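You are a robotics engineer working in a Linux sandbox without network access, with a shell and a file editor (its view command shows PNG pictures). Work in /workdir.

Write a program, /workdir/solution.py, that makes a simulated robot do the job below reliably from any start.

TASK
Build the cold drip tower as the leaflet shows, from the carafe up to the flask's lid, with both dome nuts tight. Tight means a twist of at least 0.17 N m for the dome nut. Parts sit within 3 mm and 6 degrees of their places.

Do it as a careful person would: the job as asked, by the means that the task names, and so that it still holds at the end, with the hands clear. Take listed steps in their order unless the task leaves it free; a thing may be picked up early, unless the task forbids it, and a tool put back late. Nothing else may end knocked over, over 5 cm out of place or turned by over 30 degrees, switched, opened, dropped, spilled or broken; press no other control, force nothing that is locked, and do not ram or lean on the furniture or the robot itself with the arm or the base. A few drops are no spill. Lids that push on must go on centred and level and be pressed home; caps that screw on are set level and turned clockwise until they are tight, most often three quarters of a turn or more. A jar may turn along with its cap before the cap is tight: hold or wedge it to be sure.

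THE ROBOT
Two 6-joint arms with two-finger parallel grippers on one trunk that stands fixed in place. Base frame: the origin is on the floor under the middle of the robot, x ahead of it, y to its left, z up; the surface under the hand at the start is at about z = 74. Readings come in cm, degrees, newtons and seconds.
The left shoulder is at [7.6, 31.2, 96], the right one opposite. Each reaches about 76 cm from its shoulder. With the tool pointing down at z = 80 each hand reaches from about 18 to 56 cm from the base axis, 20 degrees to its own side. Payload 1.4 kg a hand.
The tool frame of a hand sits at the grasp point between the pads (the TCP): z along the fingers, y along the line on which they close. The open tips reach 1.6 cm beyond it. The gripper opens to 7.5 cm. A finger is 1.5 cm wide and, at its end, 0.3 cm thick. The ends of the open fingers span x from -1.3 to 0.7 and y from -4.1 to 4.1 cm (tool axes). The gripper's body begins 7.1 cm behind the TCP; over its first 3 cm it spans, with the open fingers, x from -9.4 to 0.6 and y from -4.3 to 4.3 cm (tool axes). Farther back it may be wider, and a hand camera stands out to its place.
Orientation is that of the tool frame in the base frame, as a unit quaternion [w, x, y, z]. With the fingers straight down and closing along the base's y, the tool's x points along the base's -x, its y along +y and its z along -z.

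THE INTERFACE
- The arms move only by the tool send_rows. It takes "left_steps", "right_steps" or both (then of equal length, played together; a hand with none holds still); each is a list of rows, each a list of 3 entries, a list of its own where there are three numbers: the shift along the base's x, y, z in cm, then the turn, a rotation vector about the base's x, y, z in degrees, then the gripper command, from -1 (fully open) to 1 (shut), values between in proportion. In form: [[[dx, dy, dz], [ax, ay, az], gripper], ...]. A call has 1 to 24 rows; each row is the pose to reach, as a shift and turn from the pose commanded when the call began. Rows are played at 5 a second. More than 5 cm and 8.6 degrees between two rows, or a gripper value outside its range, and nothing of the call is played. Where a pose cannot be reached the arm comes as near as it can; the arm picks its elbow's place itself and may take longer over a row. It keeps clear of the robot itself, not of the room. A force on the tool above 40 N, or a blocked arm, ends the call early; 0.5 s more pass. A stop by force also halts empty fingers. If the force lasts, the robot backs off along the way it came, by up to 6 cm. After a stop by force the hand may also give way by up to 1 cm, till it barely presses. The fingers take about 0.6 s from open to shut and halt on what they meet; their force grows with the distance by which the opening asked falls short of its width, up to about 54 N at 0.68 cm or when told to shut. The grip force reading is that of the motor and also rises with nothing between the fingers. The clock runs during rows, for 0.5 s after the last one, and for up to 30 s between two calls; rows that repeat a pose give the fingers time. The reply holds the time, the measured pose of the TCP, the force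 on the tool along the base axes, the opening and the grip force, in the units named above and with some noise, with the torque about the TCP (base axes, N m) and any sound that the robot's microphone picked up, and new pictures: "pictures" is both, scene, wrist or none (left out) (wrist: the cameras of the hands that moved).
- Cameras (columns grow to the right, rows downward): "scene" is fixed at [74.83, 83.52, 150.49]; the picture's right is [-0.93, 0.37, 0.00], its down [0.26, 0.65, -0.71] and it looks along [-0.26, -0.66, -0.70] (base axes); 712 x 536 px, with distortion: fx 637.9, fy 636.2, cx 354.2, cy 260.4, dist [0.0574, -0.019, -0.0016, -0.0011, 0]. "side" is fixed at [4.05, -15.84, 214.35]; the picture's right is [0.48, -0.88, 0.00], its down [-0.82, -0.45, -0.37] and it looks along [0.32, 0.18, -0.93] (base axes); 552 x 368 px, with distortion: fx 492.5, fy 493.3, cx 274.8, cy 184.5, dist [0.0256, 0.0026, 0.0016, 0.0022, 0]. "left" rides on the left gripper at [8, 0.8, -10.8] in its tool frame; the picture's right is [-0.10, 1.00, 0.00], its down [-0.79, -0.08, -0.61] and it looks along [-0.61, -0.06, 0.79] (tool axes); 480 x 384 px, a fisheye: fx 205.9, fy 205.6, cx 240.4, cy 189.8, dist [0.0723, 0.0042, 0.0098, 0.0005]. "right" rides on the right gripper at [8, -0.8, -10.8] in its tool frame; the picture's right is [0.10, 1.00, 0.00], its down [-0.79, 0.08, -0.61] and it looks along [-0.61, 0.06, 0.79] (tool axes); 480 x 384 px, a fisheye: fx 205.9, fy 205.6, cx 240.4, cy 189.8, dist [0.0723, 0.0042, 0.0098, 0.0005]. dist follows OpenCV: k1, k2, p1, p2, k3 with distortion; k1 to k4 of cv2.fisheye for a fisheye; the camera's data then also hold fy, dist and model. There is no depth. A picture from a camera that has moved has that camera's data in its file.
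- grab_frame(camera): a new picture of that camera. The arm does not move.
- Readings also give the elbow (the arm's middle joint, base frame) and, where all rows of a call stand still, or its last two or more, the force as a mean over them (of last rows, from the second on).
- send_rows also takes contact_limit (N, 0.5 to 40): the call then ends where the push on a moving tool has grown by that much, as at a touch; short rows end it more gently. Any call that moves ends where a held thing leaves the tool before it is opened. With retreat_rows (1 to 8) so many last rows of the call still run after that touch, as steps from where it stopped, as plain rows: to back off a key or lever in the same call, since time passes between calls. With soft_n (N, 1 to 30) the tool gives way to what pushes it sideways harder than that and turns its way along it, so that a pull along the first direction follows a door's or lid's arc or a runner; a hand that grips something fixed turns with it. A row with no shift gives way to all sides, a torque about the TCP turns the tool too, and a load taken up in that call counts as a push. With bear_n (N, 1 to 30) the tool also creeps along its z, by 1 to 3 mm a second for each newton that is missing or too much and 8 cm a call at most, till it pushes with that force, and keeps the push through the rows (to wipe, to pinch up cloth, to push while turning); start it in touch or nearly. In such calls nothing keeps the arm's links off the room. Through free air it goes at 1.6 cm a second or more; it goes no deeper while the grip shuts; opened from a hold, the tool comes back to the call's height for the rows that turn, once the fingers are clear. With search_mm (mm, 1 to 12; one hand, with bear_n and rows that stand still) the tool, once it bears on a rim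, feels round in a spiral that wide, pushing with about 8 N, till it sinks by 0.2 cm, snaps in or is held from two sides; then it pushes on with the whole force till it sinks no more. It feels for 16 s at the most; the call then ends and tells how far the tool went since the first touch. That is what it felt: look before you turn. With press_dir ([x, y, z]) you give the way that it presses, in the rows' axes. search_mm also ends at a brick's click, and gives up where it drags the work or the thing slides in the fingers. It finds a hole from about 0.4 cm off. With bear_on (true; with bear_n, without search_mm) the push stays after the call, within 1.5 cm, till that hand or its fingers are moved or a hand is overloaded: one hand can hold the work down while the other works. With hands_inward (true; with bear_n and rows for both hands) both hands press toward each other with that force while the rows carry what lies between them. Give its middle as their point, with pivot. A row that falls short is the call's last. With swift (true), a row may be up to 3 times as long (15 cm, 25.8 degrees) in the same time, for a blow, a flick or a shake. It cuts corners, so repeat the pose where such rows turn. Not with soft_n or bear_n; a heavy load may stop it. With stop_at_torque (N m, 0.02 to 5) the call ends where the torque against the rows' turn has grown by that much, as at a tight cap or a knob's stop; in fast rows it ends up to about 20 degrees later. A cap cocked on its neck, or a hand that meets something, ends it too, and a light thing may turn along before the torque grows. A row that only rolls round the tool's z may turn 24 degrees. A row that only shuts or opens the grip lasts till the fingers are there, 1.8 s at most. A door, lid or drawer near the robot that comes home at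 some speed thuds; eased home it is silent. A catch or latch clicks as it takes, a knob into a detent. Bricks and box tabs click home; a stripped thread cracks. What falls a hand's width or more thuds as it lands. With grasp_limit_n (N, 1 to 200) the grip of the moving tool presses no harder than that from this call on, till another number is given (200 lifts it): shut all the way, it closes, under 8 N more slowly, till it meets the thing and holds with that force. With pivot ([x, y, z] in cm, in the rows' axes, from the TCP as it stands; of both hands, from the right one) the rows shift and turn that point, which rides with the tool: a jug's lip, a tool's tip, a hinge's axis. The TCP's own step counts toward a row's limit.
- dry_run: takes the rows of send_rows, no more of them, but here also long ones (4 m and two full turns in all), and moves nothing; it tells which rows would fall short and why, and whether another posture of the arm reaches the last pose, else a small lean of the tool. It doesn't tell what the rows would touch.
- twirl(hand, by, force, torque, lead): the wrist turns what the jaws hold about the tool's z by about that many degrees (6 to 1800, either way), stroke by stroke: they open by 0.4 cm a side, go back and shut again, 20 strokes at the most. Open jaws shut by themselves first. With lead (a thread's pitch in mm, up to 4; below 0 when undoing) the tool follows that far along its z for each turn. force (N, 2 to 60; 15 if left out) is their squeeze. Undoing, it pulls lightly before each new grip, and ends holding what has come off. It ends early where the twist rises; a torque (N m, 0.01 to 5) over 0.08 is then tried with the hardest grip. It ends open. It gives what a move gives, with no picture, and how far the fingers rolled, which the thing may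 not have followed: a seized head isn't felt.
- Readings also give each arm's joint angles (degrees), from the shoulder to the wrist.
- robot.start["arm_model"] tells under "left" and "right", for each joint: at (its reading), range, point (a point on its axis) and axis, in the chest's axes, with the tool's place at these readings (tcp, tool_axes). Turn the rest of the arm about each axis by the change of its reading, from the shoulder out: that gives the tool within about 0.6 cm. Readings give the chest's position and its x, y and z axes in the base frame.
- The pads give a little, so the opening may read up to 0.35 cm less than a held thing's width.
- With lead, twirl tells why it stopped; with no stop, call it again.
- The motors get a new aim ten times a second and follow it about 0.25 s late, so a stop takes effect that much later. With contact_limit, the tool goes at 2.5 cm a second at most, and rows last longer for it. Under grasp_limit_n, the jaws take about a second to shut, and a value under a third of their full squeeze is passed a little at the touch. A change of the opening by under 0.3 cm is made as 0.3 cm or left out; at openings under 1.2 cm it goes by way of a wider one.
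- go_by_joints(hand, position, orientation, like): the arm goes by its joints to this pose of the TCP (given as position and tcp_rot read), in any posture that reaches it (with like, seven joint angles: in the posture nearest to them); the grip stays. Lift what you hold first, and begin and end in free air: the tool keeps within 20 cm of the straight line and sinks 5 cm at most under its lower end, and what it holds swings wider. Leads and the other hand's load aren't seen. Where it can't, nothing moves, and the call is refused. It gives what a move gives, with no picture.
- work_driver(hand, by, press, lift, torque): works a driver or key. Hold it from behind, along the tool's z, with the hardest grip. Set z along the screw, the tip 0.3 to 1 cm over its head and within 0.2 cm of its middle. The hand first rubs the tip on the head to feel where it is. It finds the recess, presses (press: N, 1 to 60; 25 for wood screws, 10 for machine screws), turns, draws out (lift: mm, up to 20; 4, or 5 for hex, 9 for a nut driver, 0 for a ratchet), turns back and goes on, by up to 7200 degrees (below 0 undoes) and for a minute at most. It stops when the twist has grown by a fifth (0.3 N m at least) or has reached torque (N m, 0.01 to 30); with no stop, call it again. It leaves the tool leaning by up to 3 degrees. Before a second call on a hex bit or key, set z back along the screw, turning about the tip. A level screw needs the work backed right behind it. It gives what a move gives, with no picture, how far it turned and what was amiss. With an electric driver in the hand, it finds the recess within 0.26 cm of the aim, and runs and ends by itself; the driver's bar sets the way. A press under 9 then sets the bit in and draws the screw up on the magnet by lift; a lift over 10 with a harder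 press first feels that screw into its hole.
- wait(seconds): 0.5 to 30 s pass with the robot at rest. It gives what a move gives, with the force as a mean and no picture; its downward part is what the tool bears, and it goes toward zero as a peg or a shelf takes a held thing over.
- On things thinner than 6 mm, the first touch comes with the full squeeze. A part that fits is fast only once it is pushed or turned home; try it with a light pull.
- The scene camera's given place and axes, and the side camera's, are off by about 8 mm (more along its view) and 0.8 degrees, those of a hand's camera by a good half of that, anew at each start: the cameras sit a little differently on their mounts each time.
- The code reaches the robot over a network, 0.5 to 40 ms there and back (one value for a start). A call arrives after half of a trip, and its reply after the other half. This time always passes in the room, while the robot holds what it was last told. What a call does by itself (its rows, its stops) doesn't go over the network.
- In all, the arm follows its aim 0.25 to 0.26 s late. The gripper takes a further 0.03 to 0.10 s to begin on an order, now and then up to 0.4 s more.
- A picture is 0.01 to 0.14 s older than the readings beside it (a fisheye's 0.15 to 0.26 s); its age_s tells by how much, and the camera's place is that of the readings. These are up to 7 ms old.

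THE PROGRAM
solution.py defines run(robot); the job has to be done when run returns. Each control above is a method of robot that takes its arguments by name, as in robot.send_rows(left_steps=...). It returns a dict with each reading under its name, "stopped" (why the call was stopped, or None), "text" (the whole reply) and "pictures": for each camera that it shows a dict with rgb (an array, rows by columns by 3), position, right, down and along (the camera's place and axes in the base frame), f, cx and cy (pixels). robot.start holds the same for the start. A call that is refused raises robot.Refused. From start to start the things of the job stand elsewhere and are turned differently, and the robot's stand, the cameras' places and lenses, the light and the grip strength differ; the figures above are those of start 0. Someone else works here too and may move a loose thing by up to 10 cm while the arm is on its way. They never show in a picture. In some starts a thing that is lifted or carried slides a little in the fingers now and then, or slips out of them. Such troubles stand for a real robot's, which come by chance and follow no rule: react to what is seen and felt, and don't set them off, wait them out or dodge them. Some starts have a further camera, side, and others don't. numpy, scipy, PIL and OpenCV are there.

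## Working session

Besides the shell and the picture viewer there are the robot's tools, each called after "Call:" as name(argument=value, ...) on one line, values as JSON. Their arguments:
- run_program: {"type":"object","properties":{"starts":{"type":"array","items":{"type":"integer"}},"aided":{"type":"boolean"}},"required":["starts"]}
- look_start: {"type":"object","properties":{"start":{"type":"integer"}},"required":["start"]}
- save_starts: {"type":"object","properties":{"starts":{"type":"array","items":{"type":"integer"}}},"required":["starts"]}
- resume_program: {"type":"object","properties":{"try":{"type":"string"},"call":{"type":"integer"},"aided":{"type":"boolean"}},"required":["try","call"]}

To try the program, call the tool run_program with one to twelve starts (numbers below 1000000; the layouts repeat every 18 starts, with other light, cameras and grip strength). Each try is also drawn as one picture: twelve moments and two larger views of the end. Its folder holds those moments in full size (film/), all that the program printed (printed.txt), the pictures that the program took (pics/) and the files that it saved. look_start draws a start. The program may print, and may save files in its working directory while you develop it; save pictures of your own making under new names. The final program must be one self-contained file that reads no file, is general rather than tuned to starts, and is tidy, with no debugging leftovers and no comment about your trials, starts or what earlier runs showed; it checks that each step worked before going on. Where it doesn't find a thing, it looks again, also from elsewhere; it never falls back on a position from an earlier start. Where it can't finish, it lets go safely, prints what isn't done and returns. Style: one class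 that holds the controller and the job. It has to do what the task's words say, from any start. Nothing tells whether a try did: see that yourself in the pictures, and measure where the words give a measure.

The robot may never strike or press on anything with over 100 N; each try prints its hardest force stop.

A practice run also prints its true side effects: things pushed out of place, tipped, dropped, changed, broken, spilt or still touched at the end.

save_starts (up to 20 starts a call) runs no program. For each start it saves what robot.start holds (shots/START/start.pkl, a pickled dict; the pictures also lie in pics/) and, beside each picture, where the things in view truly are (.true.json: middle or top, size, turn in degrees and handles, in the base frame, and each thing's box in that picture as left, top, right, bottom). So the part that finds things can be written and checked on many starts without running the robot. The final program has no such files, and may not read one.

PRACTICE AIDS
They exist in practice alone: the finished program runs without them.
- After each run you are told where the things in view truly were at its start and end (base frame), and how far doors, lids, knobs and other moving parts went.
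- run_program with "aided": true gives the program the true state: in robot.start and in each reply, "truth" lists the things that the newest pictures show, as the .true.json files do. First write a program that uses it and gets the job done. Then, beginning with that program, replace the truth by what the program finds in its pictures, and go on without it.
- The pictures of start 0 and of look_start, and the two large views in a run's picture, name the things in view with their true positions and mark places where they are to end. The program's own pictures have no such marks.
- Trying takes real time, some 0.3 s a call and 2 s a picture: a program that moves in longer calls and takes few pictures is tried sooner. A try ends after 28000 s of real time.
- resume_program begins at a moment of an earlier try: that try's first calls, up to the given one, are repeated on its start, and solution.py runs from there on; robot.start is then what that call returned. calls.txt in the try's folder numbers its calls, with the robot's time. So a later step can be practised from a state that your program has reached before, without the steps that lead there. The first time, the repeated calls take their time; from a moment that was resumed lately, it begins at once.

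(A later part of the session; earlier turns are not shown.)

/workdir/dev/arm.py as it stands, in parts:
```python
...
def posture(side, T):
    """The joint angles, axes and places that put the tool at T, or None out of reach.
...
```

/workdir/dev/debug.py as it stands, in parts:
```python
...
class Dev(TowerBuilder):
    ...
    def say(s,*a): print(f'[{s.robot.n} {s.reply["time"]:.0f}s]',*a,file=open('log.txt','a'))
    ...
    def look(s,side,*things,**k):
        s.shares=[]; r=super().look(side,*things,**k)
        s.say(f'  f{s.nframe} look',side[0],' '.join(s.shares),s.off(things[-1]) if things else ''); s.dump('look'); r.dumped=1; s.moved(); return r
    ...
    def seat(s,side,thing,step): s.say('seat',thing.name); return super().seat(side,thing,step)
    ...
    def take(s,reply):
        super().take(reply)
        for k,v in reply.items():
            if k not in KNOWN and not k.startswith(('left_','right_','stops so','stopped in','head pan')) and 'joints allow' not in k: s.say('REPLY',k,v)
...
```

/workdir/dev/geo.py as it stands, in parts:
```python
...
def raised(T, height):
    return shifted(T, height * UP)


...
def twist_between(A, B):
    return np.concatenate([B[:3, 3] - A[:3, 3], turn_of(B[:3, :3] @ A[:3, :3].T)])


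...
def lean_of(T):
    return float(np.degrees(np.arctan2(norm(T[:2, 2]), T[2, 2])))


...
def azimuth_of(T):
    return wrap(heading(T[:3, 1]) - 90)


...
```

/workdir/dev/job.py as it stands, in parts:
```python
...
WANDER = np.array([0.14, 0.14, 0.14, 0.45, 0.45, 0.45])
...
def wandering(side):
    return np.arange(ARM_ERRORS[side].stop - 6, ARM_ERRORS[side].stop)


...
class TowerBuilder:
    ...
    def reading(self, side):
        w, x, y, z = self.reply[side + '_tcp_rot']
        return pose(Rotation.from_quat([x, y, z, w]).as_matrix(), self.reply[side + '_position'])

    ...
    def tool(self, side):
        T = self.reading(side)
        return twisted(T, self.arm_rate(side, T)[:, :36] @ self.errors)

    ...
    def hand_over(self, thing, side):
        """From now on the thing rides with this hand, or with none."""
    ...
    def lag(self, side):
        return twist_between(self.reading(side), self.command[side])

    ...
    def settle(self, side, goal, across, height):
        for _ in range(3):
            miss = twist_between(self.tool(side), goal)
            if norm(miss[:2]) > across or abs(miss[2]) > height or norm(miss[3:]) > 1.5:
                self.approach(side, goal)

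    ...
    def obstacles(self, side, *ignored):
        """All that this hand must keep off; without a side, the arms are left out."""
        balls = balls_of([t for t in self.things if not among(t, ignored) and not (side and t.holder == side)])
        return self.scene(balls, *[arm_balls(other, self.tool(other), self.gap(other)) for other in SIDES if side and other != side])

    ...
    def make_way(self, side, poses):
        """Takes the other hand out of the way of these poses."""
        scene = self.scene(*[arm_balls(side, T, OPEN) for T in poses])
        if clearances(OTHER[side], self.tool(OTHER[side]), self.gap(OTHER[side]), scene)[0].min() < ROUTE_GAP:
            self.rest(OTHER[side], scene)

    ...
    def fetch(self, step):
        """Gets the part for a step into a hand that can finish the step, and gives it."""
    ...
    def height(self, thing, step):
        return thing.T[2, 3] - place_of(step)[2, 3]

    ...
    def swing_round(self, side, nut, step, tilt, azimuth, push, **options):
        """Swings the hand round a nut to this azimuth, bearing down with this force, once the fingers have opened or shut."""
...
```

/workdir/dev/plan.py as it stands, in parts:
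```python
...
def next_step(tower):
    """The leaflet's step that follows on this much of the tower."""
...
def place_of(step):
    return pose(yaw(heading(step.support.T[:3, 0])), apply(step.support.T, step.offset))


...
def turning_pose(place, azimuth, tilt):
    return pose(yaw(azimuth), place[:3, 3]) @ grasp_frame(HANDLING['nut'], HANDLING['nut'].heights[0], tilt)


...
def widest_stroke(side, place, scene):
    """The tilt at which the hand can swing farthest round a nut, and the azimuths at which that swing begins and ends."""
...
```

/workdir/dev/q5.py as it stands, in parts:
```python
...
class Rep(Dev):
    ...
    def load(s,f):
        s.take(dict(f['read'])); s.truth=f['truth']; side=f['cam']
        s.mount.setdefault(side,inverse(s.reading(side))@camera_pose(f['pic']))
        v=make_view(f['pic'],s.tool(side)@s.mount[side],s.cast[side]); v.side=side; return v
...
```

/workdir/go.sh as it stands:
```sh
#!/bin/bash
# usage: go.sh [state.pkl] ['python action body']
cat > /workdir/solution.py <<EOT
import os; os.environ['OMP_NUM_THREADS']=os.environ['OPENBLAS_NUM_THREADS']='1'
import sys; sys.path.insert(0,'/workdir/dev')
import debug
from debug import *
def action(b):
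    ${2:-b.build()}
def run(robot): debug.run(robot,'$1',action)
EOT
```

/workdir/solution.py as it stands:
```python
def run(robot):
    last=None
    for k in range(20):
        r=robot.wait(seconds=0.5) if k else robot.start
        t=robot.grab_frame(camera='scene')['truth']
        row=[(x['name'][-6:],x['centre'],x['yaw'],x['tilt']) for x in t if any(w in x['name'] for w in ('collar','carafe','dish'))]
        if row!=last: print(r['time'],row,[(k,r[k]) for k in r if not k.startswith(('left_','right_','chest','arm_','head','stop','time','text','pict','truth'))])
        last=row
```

```bash
cd /workdir; cat dev/vision.py
```

```text
from geo import *
from shapes import *

# ---------------------------------------------------------------- pictures

EDGE_NOISE, EDGE_BIAS, EDGES_THAT_COUNT = 0.7, 0.2, 50


def camera_pose(picture):
    u, _, vt = np.linalg.svd(np.array([picture['right'], picture['down'], picture['along']], float).T)
    return pose(u @ vt, picture['position'])


def make_view(picture, eye, cast):
    """A hand camera's picture with its log brightness and chroma; eye is the camera's pose."""
    rgb = picture['rgb'].astype(np.float32)
    log = np.log(cv2.GaussianBlur(rgb, (0, 0), 0.7) + 6)
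    tone = np.dstack([np.log(rgb.mean(2) + 12), log[..., 0] - log[..., 1] - cast[0], log[..., 2] - log[..., 1] - cast[1]])
    return Record(rgb=rgb, tone=tone.astype(np.float32), eye=eye, f=np.array([picture['f'], picture['fy']]),
                  c=np.array([picture['cx'], picture['cy']]), k=np.asarray(picture['dist'], float))


def pixels(view, points):
    q = (points - view.eye[:3, 3]) @ view.eye[:3, :3]
    r = np.hypot(q[..., 0], q[..., 1]) + 1e-9
    t = np.arctan2(r, q[..., 2])
    bent = t * np.polyval(np.r_[view.k[::-1], 1.0], t * t)
    return q[..., :2] * (bent / r)[..., None] * view.f + view.c


def sample(image, uv):
    uv = np.asarray(uv, np.float32)
    return cv2.remap(image, uv[..., 0], uv[..., 1], cv2.INTER_LINEAR, borderMode=cv2.BORDER_REPLICATE)


def in_picture(view, uv, border=3):
    u, v = uv[..., 0], uv[..., 1]
    height, width = view.rgb.shape[:2]
    inside = (u > border) & (u < width - 1 - border) & (v > border) & (v < height - 1 - border)
    return inside & (np.hypot(u - view.c[0], v - view.c[1]) < 1.12 * view.f[0])


def table_chroma(view):
    """The chroma of the bare table, which is the brighter part of the area ahead."""
    uv = pixels(view, np.array(list(itertools.product(range(32, 72, 2), range(-16, 36, 2), [TABLE]))))
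    tone = sample(view.tone, uv[in_picture(view, uv)][None])[0]
    return np.median(tone[tone[:, 0] > np.median(tone[:, 0]), 1:], 0)


def crosses(solid, eye, ends):
    """Which of the segments from the eye to the ends pass through a solid."""
    ray = ends - eye
    if solid.kind == 'hull':
        rate, depth = ray @ solid.planes[:, :3].T, solid.planes[:, :3] @ eye + solid.planes[:, 3]
        t = -depth / np.where(np.abs(rate) < 1e-9, 1e-9, rate)
        entering = rate < -1e-9
        return np.maximum(np.where(entering, t, 0).max(1), 0) < np.minimum(np.where(entering, 1, t).min(1), 1)
    dz = np.where(np.abs(ray[:, 2]) < 1e-9, 1e-9, ray[:, 2])
    ta, tb = (solid.z0 - eye[2]) / dz, (solid.z1 - eye[2]) / dz
    lo, hi = np.maximum(np.minimum(ta, tb), 0), np.minimum(np.maximum(ta, tb), 1)
    slope = (solid.r1 - solid.r0) / (solid.z1 - solid.z0)
    r, dr, e = solid.r0 + slope * (eye[2] - solid.z0), slope * dz, eye[:2] - solid.at
    a, b, c = (ray[:, :2] ** 2).sum(1) - dr * dr, ray[:, :2] @ e - r * dr, e @ e - r * r
    a = np.where(np.abs(a) < 1e-9, 1e-9, a)
    if solid.kind == 'band':
        root = np.sqrt(np.maximum(b * b - a * c, 0))
        t = np.stack([-b - root, -b + root]) / a
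        return (root > 0) & ((t > lo) & (t < hi)).any(0)
    t = np.stack([lo, hi, np.clip(-b / a, lo, np.maximum(lo, hi))])
    return (lo < hi) & ((a * t * t + 2 * b * t + c).min(0) < 0)


def hidden(eye, points, things, glass=False):
    """Which of the points the things hide from the eye, or else which of them lie behind their glass."""
    rays = unit(points - eye)
    ends, blocked = points - 0.12 * rays, np.zeros(len(points), bool)
    for thing in things:
        offset = middle_of(thing) - eye
        along = np.clip(rays @ offset, 0, np.linalg.norm(points - eye, axis=1))
        if not (np.linalg.norm(offset - along[:, None] * rays, axis=1) < thing.shape.size).any():
            continue
        back = inverse(thing.T)
        local_eye, local_ends = apply(back, eye), apply(back, ends)
        for solid in thing.shape.solids:
            if solid.colour == 'glass' if glass else solid.opaque:
                blocked |= crosses(solid, local_eye, local_ends)
    return blocked


def solid_edges(solid, eye, step):
    """Candidate edges of a solid in its own frame: points, tangents, points within the material, and which are creases."""
    out = []

    def ring(r, z, within, crease):
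        count = int(np.clip(2 * np.pi * r / step, 12, 72))
        a = (np.arange(count) + 0.5) * 2 * np.pi / count + np.arctan2(*(eye[:2] - solid.at)[::-1])
        radial, centre = np.stack([np.cos(a), np.sin(a), 0 * a], 1), np.append(solid.at, 0)
        tangents = radial[:, [1, 0, 2]] * [-1, 1, 0]
        out.append((centre + z * UP + r * radial, tangents, centre + within[1] * UP + within[0] * radial, crease))

    def line(a, b, within, crease=False):
        count = int(np.clip(round(norm(b - a) / step), 1, 40))
        points = a + np.outer((np.arange(count) + 0.5) / count, b - a)
        out.append((points, np.tile(unit(b - a), (count, 1)), np.tile(within, (count, 1)), crease))

    if solid.kind == 'hull':
        for a, b, upper in solid.lines:
            line(a, b, np.append(solid.middle[:2], a[2] - 0.01) if upper else solid.middle, upper and eye[2] > a[2] + 2)
    elif solid.kind == 'bore':
        ring(solid.r0, solid.z0, (solid.r0 + 0.2, solid.z0), True)
    else:
        e = eye[:2] - solid.at
        steepness = (eye[2] - solid.z1) / (norm(e) + 1e-9) if solid.flat else 0
        if solid.kind == 'band':
            for z in (solid.z0, solid.z1):
                ring(solid.r0, z, (solid.r0, solid.middle[2]), True)
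        else:
            ring(solid.r1, solid.z1, (0, solid.z1 if steepness > 0.35 else solid.middle[2]), steepness > 0.35)
            if steepness < 0.9:
                ring(solid.r0, solid.z0, (0, solid.middle[2]), False)
        cosine = (solid.r0 + (solid.r1 - solid.r0) * (eye[2] - solid.z0) / (solid.z1 - solid.z0)) / (norm(e) + 1e-9)
        if abs(cosine) < 0.95 and steepness < 0.9:
            for sign in (-1, 1):
                radial = toward(heading(e) + sign * np.degrees(np.arccos(cosine)))
                line(np.append(solid.at, solid.z0) + solid.r0 * radial, np.append(solid.at, solid.z1) + solid.r1 * radial, solid.middle)
    points, tangents, within = (np.vstack([o[i] for o in out]) for i in range(3))
    return points, tangents, within, np.concatenate([np.full(len(o[0]), o[3]) for o in out])


def outline_of(view, thing, spacing=3.0):
    """A thing's contours and creases in its own frame, with tangents, outward directions, colours and weights."""
    eye = apply(inverse(thing.T), view.eye[:3, 3])
    found = []
    for solid in thing.shape.solids:
        step = spacing * solid.spacing * max(norm(solid.middle - eye), 8.0) / view.f[0]
        points, tangents, within, crease = solid_edges(solid, eye, step)
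        outward = unit(np.cross(points - eye, tangents))
        outward *= np.where(((within - points) * outward).sum(1) > 0, -1, 1)[:, None]
        beside = eye + 3 * (points - eye + outward * np.linalg.norm(points - eye, axis=1)[:, None] * 0.5 / view.f[0])
        keep = np.ones(len(points), bool)
        for other in thing.shape.solids:
            if other.kind in ('cone', 'hull') and other.colour == solid.colour:
                keep &= ~crosses(other, eye, beside)
        keep |= crease
        found.append((points[keep], tangents[keep], outward[keep], np.tile(COLOURS[solid.colour], (keep.sum(), 1)),
                      np.full(keep.sum(), 0.2 if solid.colour == 'glass' else 1.0)))
    return [np.concatenate(column) for column in zip(*found)]


def carried(T, outline):
    return [apply(T, outline[0]), outline[1] @ T[:3, :3].T, outline[2] @ T[:3, :3].T, *outline[3:]]


def project(view, T, outline):
    """An outline at pose T as edges in the picture, with their normals and their motion per cm."""
    points, tangents, outward, colours, weights = carried(T, outline)
    uv = pixels(view, points)
    rate = (pixels(view, points[:, None] + 0.01 * np.eye(3)) - uv[:, None]).transpose(0, 2, 1) * 100
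    normal = unit(np.einsum('nij,nj->ni', rate, tangents)[:, ::-1] * [1, -1])
    normal *= np.sign(np.einsum('ni,nij,nj->n', normal, rate, outward))[:, None]
    return Record(points=points, uv=uv, normal=normal, rate=rate, colours=colours, weights=weights)


def veiled(view, thing, points):
    """Which points of a fallen vessel are all but lost behind its own glass."""
    return hidden(view.eye[:3, 3], points, [thing] * fallen(thing), glass=True)


def seen_outline(view, thing, others, spacing=3.0):
    outline = outline_of(view, thing, spacing)
    points = apply(thing.T, outline[0])
    keep = in_picture(view, pixels(view, points))
    keep[keep] = ~hidden(view.eye[:3, 3], points[keep], [thing, *others])
    outline[4][hidden(view.eye[:3, 3], points, others, glass=True)] *= 0.2
    outline[4][veiled(view, thing, points) & (outline[4] > 0.5)] = 0.1
    return [column[keep] for column in outline]


def twist_rate(edges, origin):
    """How the edges move in the picture per unit of twist about the origin."""
    return np.concatenate([edges.rate, np.radians(np.cross((edges.points - origin)[:, None, :], edges.rate))], -1)


def likeness(tone, colours):
    """How well tones fit materials."""
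    miss = ((tone[..., 1:] - colours[..., :2]) / colours[..., 2:4]) ** 2
    light = np.maximum(np.maximum(colours[..., 4] - tone[..., 0], tone[..., 0] - colours[..., 5]), 0) / 0.3
    return 1 / (1 + (0.25 * (miss[..., 0] + miss[..., 1]) + light * light) ** 2)


def edge_score(view, inside, outside, colours):
    inner, outer = sample(view.tone, inside), sample(view.tone, outside)
    step = (inner - outer) ** 2
    contrast = step[..., 0] + 5 * (step[..., 1] + step[..., 2])
    return contrast / (contrast + 0.04) * (0.15 + 0.85 * likeness(inner, colours)) * (1 - 0.4 * likeness(outer, colours))


def search(view, edges, rate, count=1500):
    """The mix of the rate's columns, each about one at the most, that lays the edges best on the picture."""
    pick = np.linspace(0, len(edges.uv) - 1, min(len(edges.uv), 140)).astype(int)
    uv, normal, colours, weights, rate = (a[pick].astype(np.float32) for a in (edges.uv, edges.normal, edges.colours, edges.weights, rate))
    width = float(np.sqrt((rate ** 2).sum((1, 2)).mean()))
    random = np.random.default_rng(0)
    best = np.zeros((1, 6), np.float32)
    for scale, keep in ((1.15, 30), (0.4, 12), (0.16, 5), (0.06, 1)):
        trials = np.repeat(best, count // len(best), 0)
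        trials = np.vstack([best, trials + scale * random.standard_normal(trials.shape)]).astype(np.float32)
        moved = uv + (trials @ rate.reshape(-1, 6).T).reshape(len(trials), -1, 2)
        reach = normal * float(np.clip(0.25 * width * scale, 1.3, 3.5))
        score = edge_score(view, moved - reach, moved + reach, colours)
        score = (score * in_picture(view, moved)) @ weights / weights.sum() - 0.003 * (trials ** 2).sum(1)
        best = trials[np.argsort(-score)[:keep]]
        count = max(count // 2, 200)
        if width * scale < 1.5:
            break
    return best[0]


def find_edges(view, edges, reach):
    """How far along its normal the picture shows each edge, and how clearly."""
    steps = np.arange(-reach - 1, reach + 1.01, 0.5)
    line = edges.uv[:, None] + steps[:, None] * edges.normal[:, None]
    side = edges.normal[:, None, ::-1] * [0.8, -0.8]
    profile = (sample(view.rgb, line - side) + sample(view.rgb, line) + sample(view.rgb, line + side)) / 3
    slope = profile[:, 2:] - profile[:, :-2]
    grey = slope.mean(2, keepdims=True)
    slope = np.sqrt(grey[..., 0] ** 2 + 4 * ((slope - grey) ** 2).mean(2))
    strength = slope / (0.5 * profile[:, 1:-1].mean(2) + 25)
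    middle = steps[2:-2]
    peak = (slope[:, 1:-1] >= slope[:, :-2]) & (slope[:, 1:-1] > slope[:, 2:])
    fits = 0.3 + 0.7 * likeness(sample(view.tone, line[:, 2:-2] - 1.5 * edges.normal[:, None]), edges.colours[:, None])
    clear = strength[:, 1:-1] ** 2 / (strength[:, 1:-1] ** 2 + 0.01) * fits * peak
    index = np.argmax(clear * np.exp(-0.5 * (middle / (0.8 * reach)) ** 2), 1)
    rows = np.arange(len(index))
    a, b, c = (slope[rows, index + i] for i in range(3))
    return middle[index] + 0.25 * np.clip((a - c) / np.minimum(a - 2 * b + c, -1e-6), -1, 1), clear[rows, index]


def fit(view, start, covariance, outline_at):
    """Lays an outline on the picture, beginning at a pose whose twist has this covariance.

    Gives the pose, the share of the edges that were found, and the picture's evidence on the twist in information form;
    None where too little of the outline is in view."""
    outline = outline_at(start)
    if outline[4].sum() < 10:
        return None
    covariance = covariance + 1e-8 * np.eye(6)
    root = np.linalg.cholesky(covariance)
    edges = project(view, start, outline)
    twist = root @ search(view, edges, twist_rate(edges, start[:3, 3]) @ root)
    prior = np.zeros((7, 7))
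    prior[:6, :6], prior[6, 6] = np.linalg.inv(covariance), EDGE_BIAS ** -2
    estimate = np.append(twist, 0.0)
    for reach, renew in ((3, True), (2.5, False), (2, True), (1.5, False)):
        T = twisted(start, estimate[:6])
        outline = outline_at(T) if renew else outline
        if outline[4].sum() < 10:
            return None
        edges = project(view, T, outline)
        offset, clear = find_edges(view, edges, reach)
        rows = np.c_[np.einsum('ni,nij->nj', edges.normal, twist_rate(edges, T[:3, 3])), np.ones(len(offset))]
        offset = offset + rows[:, :6] @ estimate[:6]
        for width in (reach, reach / 2, max(reach / 3, 0.7)):
            weight = clear * np.sqrt(edges.weights) / (1 + ((offset - rows @ estimate) / width) ** 2) ** 2
            weight *= min(1.0, EDGES_THAT_COUNT / (weight.sum() + 1e-9)) / EDGE_NOISE ** 2
            information, evidence = (rows.T * weight) @ rows, (rows.T * weight) @ offset
            estimate = np.linalg.solve(information + prior, evidence)
    found = (np.abs(offset - rows @ estimate) < 0.8) * np.minimum(clear / 0.4, 1)
    link = information[:6, 6] / (information[6, 6] + prior[6, 6])
    tint = likeness(sample(view.tone, np.stack([edges.uv - depth * edges.normal for depth in (1.5, 3.5)])), edges.colours).max(0)
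    return Record(T=twisted(start, estimate[:6]), count=edges.weights.sum(), share=np.average(found, weights=edges.weights),
                  tint=np.average(tint, weights=edges.weights), extent=norm(edges.uv.std(0)),
                  information=information[:6, :6] - np.outer(link, information[6, :6]), evidence=evidence[:6] - link * evidence[6])


def fit_thing(view, thing, covariance, others, squash=np.eye(4)):
    def outline_at(T):
        points, *rest = seen_outline(view, Record(T=T @ squash, shape=thing.shape), others)
        return [apply(squash, points), *rest]

    return fit(view, thing.T, covariance, outline_at)


def fit_mount(view, mount, gap):
    """Where the camera truly sits on the hand, from the outline of the fingers."""
    spread = lever(-mount[:3, 3]) @ np.diag([0.4, 0.4, 0.45, 0.3, 0.3, 0.3])
    result = fit(varied(view, eye=mount), np.eye(4), spread @ spread.T, lambda T: finger_outline(gap))
    return inverse(result.T) @ mount


def covered(view, things):
    """A mask of the picture's border and of what these things fill in it, but for low plates, on which something may lie."""
    grid = np.dstack(np.meshgrid(np.arange(view.rgb.shape[1]), np.arange(view.rgb.shape[0])))
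    mask = (~in_picture(view, grid)).astype(np.uint8)
    for thing in things:
        for solid in thing.shape.solids:
            points = apply(thing.T, solid.skin)
            points = points[unit(points - view.eye[:3, 3]) @ view.eye[:3, 2] > 0.2]
            if solid.opaque and solid.kind != 'band' and len(points) > 3 and (thing.shape.round or points[:, 2].max() > TABLE + BASE_TOP + 0.3):
                cv2.fillConvexPoly(mask, cv2.convexHull(pixels(view, points).round().astype(np.int32)), 1)
    return mask


def scan(view, name, rests, cells, step, mask):
    """Tries a shape in each of these resting poses at each cell of the table. Gives the best distinct poses with their scores."""
    shape, foot, scored = SHAPES[name], view.eye[:3, 3] * [1, 1, 0], []
    cells = cells[sample(mask, pixels(view, cells + UP)[None])[0] == 0] if shape.size < 8 else cells
    cells = cells[(unit(cells - view.eye[:3, 3]) @ view.eye[:3, 2] > 0.4) & (np.linalg.norm(cells - view.eye[:3, 3], axis=1) < 75)]
    if not len(cells):
        return []
    radial = unit((cells - foot) * [1, 1, 0])
    frames = np.stack([radial, np.cross(UP, radial), 0 * radial + UP], 1).astype(np.float32)
    distance = np.linalg.norm((cells - foot)[:, :2], axis=1)
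    rings = (np.arctan2(distance, view.eye[2, 3] - TABLE) / 0.2).astype(int)
    for ring, rest in itertools.product(np.unique(rings), rests):
        chosen = np.flatnonzero(rings == ring)
        model = Record(T=shifted(rest, foot + [distance[chosen].mean(), 0, TABLE]), shape=shape)
        outline = outline_of(view, model)
        points = apply(model.T, outline[0])
        index = np.flatnonzero(~hidden(view.eye[:3, 3], points, [model]) & ~veiled(view, model, points) & (outline[4] > 0.5))
        if len(index) < 8:
            continue
        points, _, outward, colours, _ = (column[index[np.linspace(0, len(index) - 1, 40).astype(int)]] for column in outline)
        inside, outside = (pixels(view, apply(rest, points + sign * 0.55 * step * outward) @ frames[chosen] + cells[chosen, None])
                           for sign in (-1, 1))
        open_ = (sample(mask, inside) | sample(mask, outside)) == 0
        score = (edge_score(view, inside, outside, colours) * open_).sum(1) / (0.7 * open_.sum(1) + 12)
        scored += [(score[k], pose(frames[chosen[k]].T, cells[chosen[k]]) @ rest, rest) for k in np.argsort(-score)[:40]]
    best = []
    for score, T, rest in sorted(scored, key=lambda pair: -pair[0]):
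        if all(norm(apply(T, shape.middle) - apply(other, shape.middle)) > 2.5 * step or T[:3, 2] @ other[:3, 2] < 0.7 for _, other, _ in best):
            best.append((score, T, rest))
            if len(best) == (10 if len(rests) < 30 else 20):
                break
    return best
```

```bash
cd /workdir; cat > dev/nut3.py <<'E'
from debug import *
def go(b):
    step=next_step(b.tower); b.step=step
    nut=b.fetch(step); side=nut.holder; b.seat(side,nut,step)
    place=place_of(step); stroke=widest_stroke(side,place,b.obstacles(None,nut)); b.say('stroke',vars(stroke))
    b.make_way(side,[turning_pose(place,a,stroke.tilt) for a in np.linspace(stroke.first,stroke.last,7)])
    b.hand_over(nut,None); tilt=180-lean_of(b.tool(side))
    b.swing_round(side,nut,step,tilt,stroke.last,1.5,grasp_limit_n=20)
    b.fingers[side]=1-2*nut.how.opened/OPEN
    def measure(tag):
        i=wandering(side); b.P[i,i]+=(3*WANDER)**2
        b.look(side,step.support,nut)
        j=posture(side,b.reading(side))
        print(tag,'az %.0f'%azimuth_of(b.tool(side)),'corr',twist_between(b.reading(side),b.tool(side)),'lag',b.lag(side)[:3],'J',np.round(j.angles),'age',b.lastpic.get('age_s'))
    for rep in range(2):
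        b.swing_round(side,nut,step,stroke.tilt,stroke.first,0); measure('fast')
        b.take(b.robot.wait(seconds=1.0)); measure('again')
        b.settle(side,turning_pose(raised(place,b.height(nut,step)),stroke.first,stroke.tilt),0.2,0.2); measure('settled')
        for az in np.linspace(stroke.first,stroke.last,5)[1:]:
            b.swing_round(side,nut,step,stroke.tilt,az,0); measure('back')
E
./go.sh /workdir/runs/055_start67/state_10.pkl 'import nut3; nut3.go(b)'; grep "saved 10" runs/055_start67/log.txt
```

```text
[601 933s] == saved 10
```

Call:
resume_program(try="055_start67", call=601, aided=true)

```text
start 67: the program ran to its end; ended at 1004 s after 64 calls; force stops 0; side effects: none; picture: runs/058_start67/film.png
truly, at the start (base frame, cm): drip tower base middle [50.9, 12.1, 87.8], turned 92.0 degrees; small carafe middle [61.7, 49.7, 78.7], turned -91.0 degrees; drip collar middle [52.2, 49.9, 75.5], turned -91.0 degrees; tower shelf middle [70.3, -3.0, 75.7], turned 64.0 degrees; tower shelf middle [56.2, -22.4, 76.1], turned -109.0 degrees; spacer tube middle [49.1, -7.3, 79.6], turned -93.0 degrees; spacer tube middle [48.2, -27.3, 79.6], turned -93.0 degrees; grounds beaker middle [61.6, 41.2, 78.0], turned -91.0 degrees; stem filter middle [52.1, 41.4, 76.7], turned -91.0 degrees; spreader dish middle [51.9, 32.9, 75.2], turned -91.0 degrees; drip valve middle [47.1, -17.2, 76.4], turned -93.0 degrees; flask seal middle [42.7, 46.1, 75.5], turned -91.0 degrees; water flask middle [61.4, 32.7, 79.1], turned -91.0 degrees; flask lid middle [42.5, 37.1, 75.9], turned -91.0 degrees; dome nut middle [43.3, -9.5, 75.6], turned 87.0 degrees; dome nut middle [42.6, -24.5, 75.6], turned 87.0 degrees
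truly, at the end (base frame, cm): drip tower base middle [44.7, 8.6, 87.8], turned 92.0 degrees; small carafe middle [44.7, 8.6, 79.9], turned -78.0 degrees; drip collar middle [44.8, 8.6, 84.4], turned -96.0 degrees; tower shelf middle [44.7, 8.6, 99.8], turned 91.0 degrees; tower shelf middle [44.7, 8.7, 88.1], turned -88.0 degrees; spacer tube middle [44.5, 16.4, 93.9], turned -129.0 degrees; spacer tube middle [44.9, 0.9, 93.9], turned -66.0 degrees; grounds beaker middle [44.8, 8.7, 91.1], turned -59.0 degrees; stem filter middle [44.9, 8.7, 91.4], turned -120.0 degrees; spreader dish middle [44.8, 8.7, 94.9], turned -83.0 degrees; drip valve middle [47.1, -17.2, 76.4], turned -93.0 degrees; flask seal middle [42.7, 46.1, 75.5], turned -91.0 degrees; water flask middle [61.4, 32.7, 79.1], turned -91.0 degrees; flask lid middle [42.5, 37.1, 75.9], turned -91.0 degrees; dome nut middle [44.5, 16.4, 101.6], turned 73.0 degrees; dome nut middle [44.9, 0.8, 102.3], turned 52.0 degrees
fast az 103 corr [-0.04 -1.06 -1.46 -3.22  6.99 -2.19] lag [0.1  0.02 0.17] J [ 28.  37.  50.  71.  50. -71.] age 0.184
again az 103 corr [ 0.04 -0.98 -0.62 -2.84  5.71 -2.04] lag [ 0.08 -0.01 -0.09] J [ 28.  37.  50.  71.  50. -71.] age 0.198
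settled az 104 corr [-0.01 -0.95 -0.6  -2.56  5.65 -2.22] lag [ 0.09  0.01 -0.06] J [ 27.  40.  46.  74.  51. -72.] age 0.165
back az 71 corr [ 0.81 -0.85  0.14 -1.01  3.81 -2.48] lag [-0.02  0.1  -0.41] J [ 31.  16.  85.  31.  31. -30.] age 0.169
back az 39 corr [ 0.31 -1.11 -1.57 -2.12  4.28 -2.47] lag [-0.25 -0.05 -0.37] J [40. 10. 97. 18.  0. -1.] age 0.193
back az 7 corr [ 0.39 -1.05 -1.32 -2.41  2.76 -2.29] lag [-0.04  0.22 -0.04] J [ 49.  16.  85.  30. -30.  26.] age 0.184
back az -26 corr [ 0.63 -1.06 -0.51 -2.8   1.48 -2.21] lag [ 0.03  0.14 -0.12] J [ 53.  41.  42.  76. -49.  69.] age 0.178
fast az 104 corr [-0.42 -1.14 -2.16 -3.9   8.08 -2.42] lag [-0.08 -0.24 -0.58] J [ 27.  40.  45.  75.  51. -73.] age 0.189
again az 104 corr [-0.01 -0.97 -0.56 -2.78  5.63 -2.12] lag [ 0.22 -0.09 -0.26] J [ 27.  40.  45.  75.  51. -73.] age 0.193
settled az 103 corr [ 0.11 -1.17 -0.75 -2.55  6.   -2.47] lag [-0.07  0.13  0.3 ] J [ 27.  40.  46.  73.  50. -72.] age 0.191
back az 72 corr [ 0.92 -0.92 -0.87  0.74  3.66 -1.87] lag [-0.21  0.06 -0.02] J [ 32.  16.  85.  30.  31. -30.] age 0.182
back az 39 corr [ 0.24 -1.11 -1.54 -2.29  4.35 -2.51] lag [-0.09  0.23  0.44] J [41. 11. 93. 23. -1. -2.] age 0.186
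back az 7 corr [ 0.39 -1.05 -1.3  -2.39  2.75 -2.27] lag [-0.05  0.23  0.06] J [ 49.  16.  85.  30. -30.  26.] age 0.177
back az -26 corr [ 0.61 -1.08 -0.52 -2.78  1.62 -2.08] lag [0.01 0.17 0.03] J [ 53.  41.  43.  76. -49.  69.] age 0.181
parts 10 wall 151 cpu 12
```

```bash
cd /workdir/dev; python3 - <<'E'
import pickle,glob,re
for run in ('055_start55','055_start64','055_start69','055_start54'):
    last=None; L=open(f'/workdir/runs/{run}/log.txt').read().split('\n')
    for f in sorted(glob.glob(f'/workdir/runs/{run}/f*.pkl')):
        r=pickle.load(open(f,'rb')); z=[T[2,3] for n,T,h in r['things'] if n=='base']
        if z and last is not None and abs(z[0]-last)>0.08:
            i=int(f[-7:-4]); print(run,i,'%.2f->%.2f'%(last,z[0]),[l[:150] for l in L if f' f{i} ' in l][:1])
        if z: last=z[0]
E
```

```text
055_start55 119 74.11->73.83 ['[261 365s]   f119 look l shel:0.94/1.0/67 beak:0.96/0.6/47 cara:-? dish:0.91/0.9/70 base:0.88/0.9/92 spac*:1.00/0.8/46 err[ 0.38 -0.01 -0.  ] lean 0.3']
055_start64 133 74.05->74.43 ['[286 396s]   f133 look l shel:0.99/1.0/29 beak:0.94/0.7/42 dish:0.85/0.9/100 filt:-? base:0.84/0.9/61 spac*:0.93/0.8/46 err[ 0.21  0.22 -0.  ] lean 0.']
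055_start64 134 74.43->74.32 ['[288 398s]   f134 look r shel:0.86/0.9/58 beak:0.92/0.9/46 dish:0.83/0.9/111 cara:-? base:0.90/0.8/100 spac*:0.94/0.8/82 err[0.24 0.15 0.09] lean 0.4/']
055_start64 135 74.32->74.40 ['[289 398s]   f135 look l shel:0.92/1.0/29 beak:0.92/0.7/43 dish:0.89/0.9/100 filt:-? base:0.79/0.9/62 spac*:0.92/0.8/47 err[0.23 0.16 0.08] lean 0.4/2']
055_start64 159 74.25->74.42 ['[336 449s]   f159 look l shel:0.84/0.9/81 flas:-? beak:0.92/0.7/17 cara:-? base:0.68/0.9/88 spac*:0.97/0.9/40 err[0.09 0.03 0.09] lean 0.3/1']
055_start64 165 74.25->74.41 ['[345 453s]   f165 look l shel:0.84/0.9/80 flas:-? beak:0.89/0.7/25 cara:-? base:0.73/0.9/90 spac*:0.97/0.9/40 err[0.1  0.03 0.15] lean 0.4/1']
055_start64 166 74.41->74.50 ['[347 454s]   f166 look r shel:-? beak:-? dish:1.00/1.0/56 filt:-? base:0.86/0.9/30 spac*:0.94/0.9/66 err[ 0.16 -0.01  0.13] lean 0.5/1']
055_start64 174 74.32->74.15 ['[361 467s]   f174 look r shel:0.83/0.8/120 beak:0.94/0.9/66 spac:0.97/0.9/91 dish:0.70/0.9/125 base:0.82/0.9/78 err[-0.    0.15  0.15] lean 0.1/0']
055_start69 142 74.07->73.82 ['[311 439s]   f142 look r shel:0.97/0.8/53 beak:0.89/0.7/40 dish:0.85/0.9/87 filt:-? base:0.78/0.9/71 spac*:0.95/1.0/37 err[ 0.28 -0.14 -0.01] lean 1.4']
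055_start54 14 74.00->73.89 ['[52 117s]   f14 look l spac:0.89/0.9/54 shel:0.95/0.9/111 shel:0.78/0.8/61 spac:0.95/0.9/42 base:0.87/0.8/172 cara*:0.86/0.7/62 err[ 0.89  0.98 -0.25]']
055_start54 15 73.89->74.04 ['[53 117s]   f15 look r shel:0.94/1.0/57 spac:0.93/1.0/81 shel:0.97/1.0/130 flas:0.77/0.9/44 base:0.92/0.9/182 cara*:0.61/1.0/21 err[ 0.49  0.89 -0.04]']
055_start54 18 74.11->74.26 ['[58 123s]   f18 look l spac:0.97/0.9/79 shel:0.87/1.0/111 shel:0.83/0.9/59 flas:0.78/0.9/58 base:0.86/0.9/331 cara*:0.87/0.8/62 err[ 0.62  0.75 -0.03]']
055_start54 20 74.27->74.14 ['[61 124s]   f20 look l spac:0.94/0.9/80 shel:0.89/0.9/108 shel:0.87/0.9/52 flas:0.75/0.9/58 base:0.90/0.8/286 cara*:0.90/0.8/62 err[0.64 0.72 0.04] le']
055_start54 30 74.19->74.10 ['[76 138s]   f30 look l spac:0.92/0.9/80 shel:0.82/0.9/117 shel:0.70/0.9/44 flas:0.79/0.9/57 base:0.71/0.8/261 cara*:0.86/0.8/62 err[ 0.73  0.95 -0.01]']
055_start54 173 74.07->74.29 ['[347 450s]   f173 look l shel:0.85/1.0/24 beak:0.84/0.7/43 dish:0.83/0.9/101 filt:-? base:0.72/0.9/65 spac*:0.96/0.8/47 err[ 0.34  0.56 -0.1 ] lean 0.']
```

```bash
cd /workdir/dev; cp job.py job_055.py; cp plan.py plan_055.py; cp arm.py arm_055.py; cat geo.py | grep -A2 "^def " | grep -v "^--" | grep "def " | tr '\n' ' '; sed -n 144,204p shapes.py
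```

```text
def varied(record, **changes): def unit(v): def norm(v): def wrap(angle, period=360.0): def turn(rotvec): def turn_of(matrix): def yaw(angle): def heading(v): def toward(angle): def pose(rotation=None, position=(0, 0, 0)): def inverse(T): def apply(T, points): def shifted(T, shift): def raised(T, height): def twisted(T, twist): def twist_between(A, B): def lever(offset): def about(point, rotvec): def swing(a, b): def lean_of(T): def tool_axes(azimuth, tilt, roll=0.0): def azimuth_of(T): def steps_between(A, B, stride, swivel): def steps_through(poses, stride, swivel): def finger_outline(gap):
    """Points on the fingers' outline as their own camera sees it, with tangents, outward directions and colours."""
    lines = (((0.63, 0.29, 1.52), (0.64, 0.75, -1.13), 12, 1), ((0.64, 0.75, -1.13), (0.65, 1.62, -3.2), 14, 1),
             ((-1.01, -0.01, 1.03), (-4.75, 0.2, -3.24), 20, -1))
    rows = []
    for sign, (a, b, count, outward) in itertools.product((-1, 1), lines):
        a, b = ((np.array(p) + [0, gap / 2, 0]) * [1, sign, 1] for p in (a, b))
        rows += [(a + (k + 0.5) / count * (b - a), unit(b - a), [0, sign * outward, 0], COLOURS['black'], 1) for k in range(count)]
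    return [np.array(column, float) for column in zip(*rows)]


def body(name, T):
    return Record(name=name, T=np.array(T), shape=SHAPES[name], holder=None, grip=None, slot=None, doubted=False, share=0.0)


def middle_of(thing):
    return apply(thing.T, thing.shape.middle)


def fallen(thing):
    return bool(thing.shape.round and lean_of(thing.T) > 27)


def among(thing, things):
    return any(thing is other for other in things)


def upright_rests(name):
    """The poses in which a thing stands as it is laid out, relative to the point of the floor under its middle."""
    return [pose(yaw(angle), UP * (name == 'shelf')) for angle in ([0] if SHAPES[name].round else np.arange(0, 180, 7.5))]


def all_rests(name):
    rests, skin = upright_rests(name), np.vstack([solid.skin for solid in SHAPES[name].solids])
    for tilt in TUMBLES.get(name, ()):
        for angle in range(0, 360, 360 if tilt == 180 else 10):
            R = yaw(angle) @ turn([0, tilt, 0])
            rests.append(pose(R, -np.append(R[:2] @ SHAPES[name].middle, (skin @ R[2]).min())))
    return rests


def overlap(a, b):
    reach = sum(thing.shape.outer.corners[:, 1].max() for thing in (a, b))
    stacked = 'tray' in (a.name, b.name) or 'base' in (a.name, b.name) and (a.shape.round or b.shape.round)
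    return not stacked and norm((middle_of(a) - middle_of(b))[:2]) < (0.55 if fallen(a) or fallen(b) else 0.8) * reach


def within(thing, vessel):
    """Whether this is the filter down in the beaker, where its faint edges are lost among those of the glass."""
    x, y, z = apply(inverse(vessel.T), thing.T[:3, 3])
    return (thing.name, vessel.name) == ('filter', 'beaker') and np.hypot(x, y) < 1 and z < vessel.shape.height - 0.3


def beyond(thing, points):
    """How far points lie outside a thing's ground plan."""
    return (np.abs(apply(inverse(thing.T), points)[..., :2]) - thing.shape.outer.corners[:, :2].max(0)).max(-1)


def table_cells(low, high, step):
    xs, ys = (np.arange(a, b, step) for a, b in zip(low, high))
    return np.array(list(itertools.product(xs, ys, [TABLE])))
```

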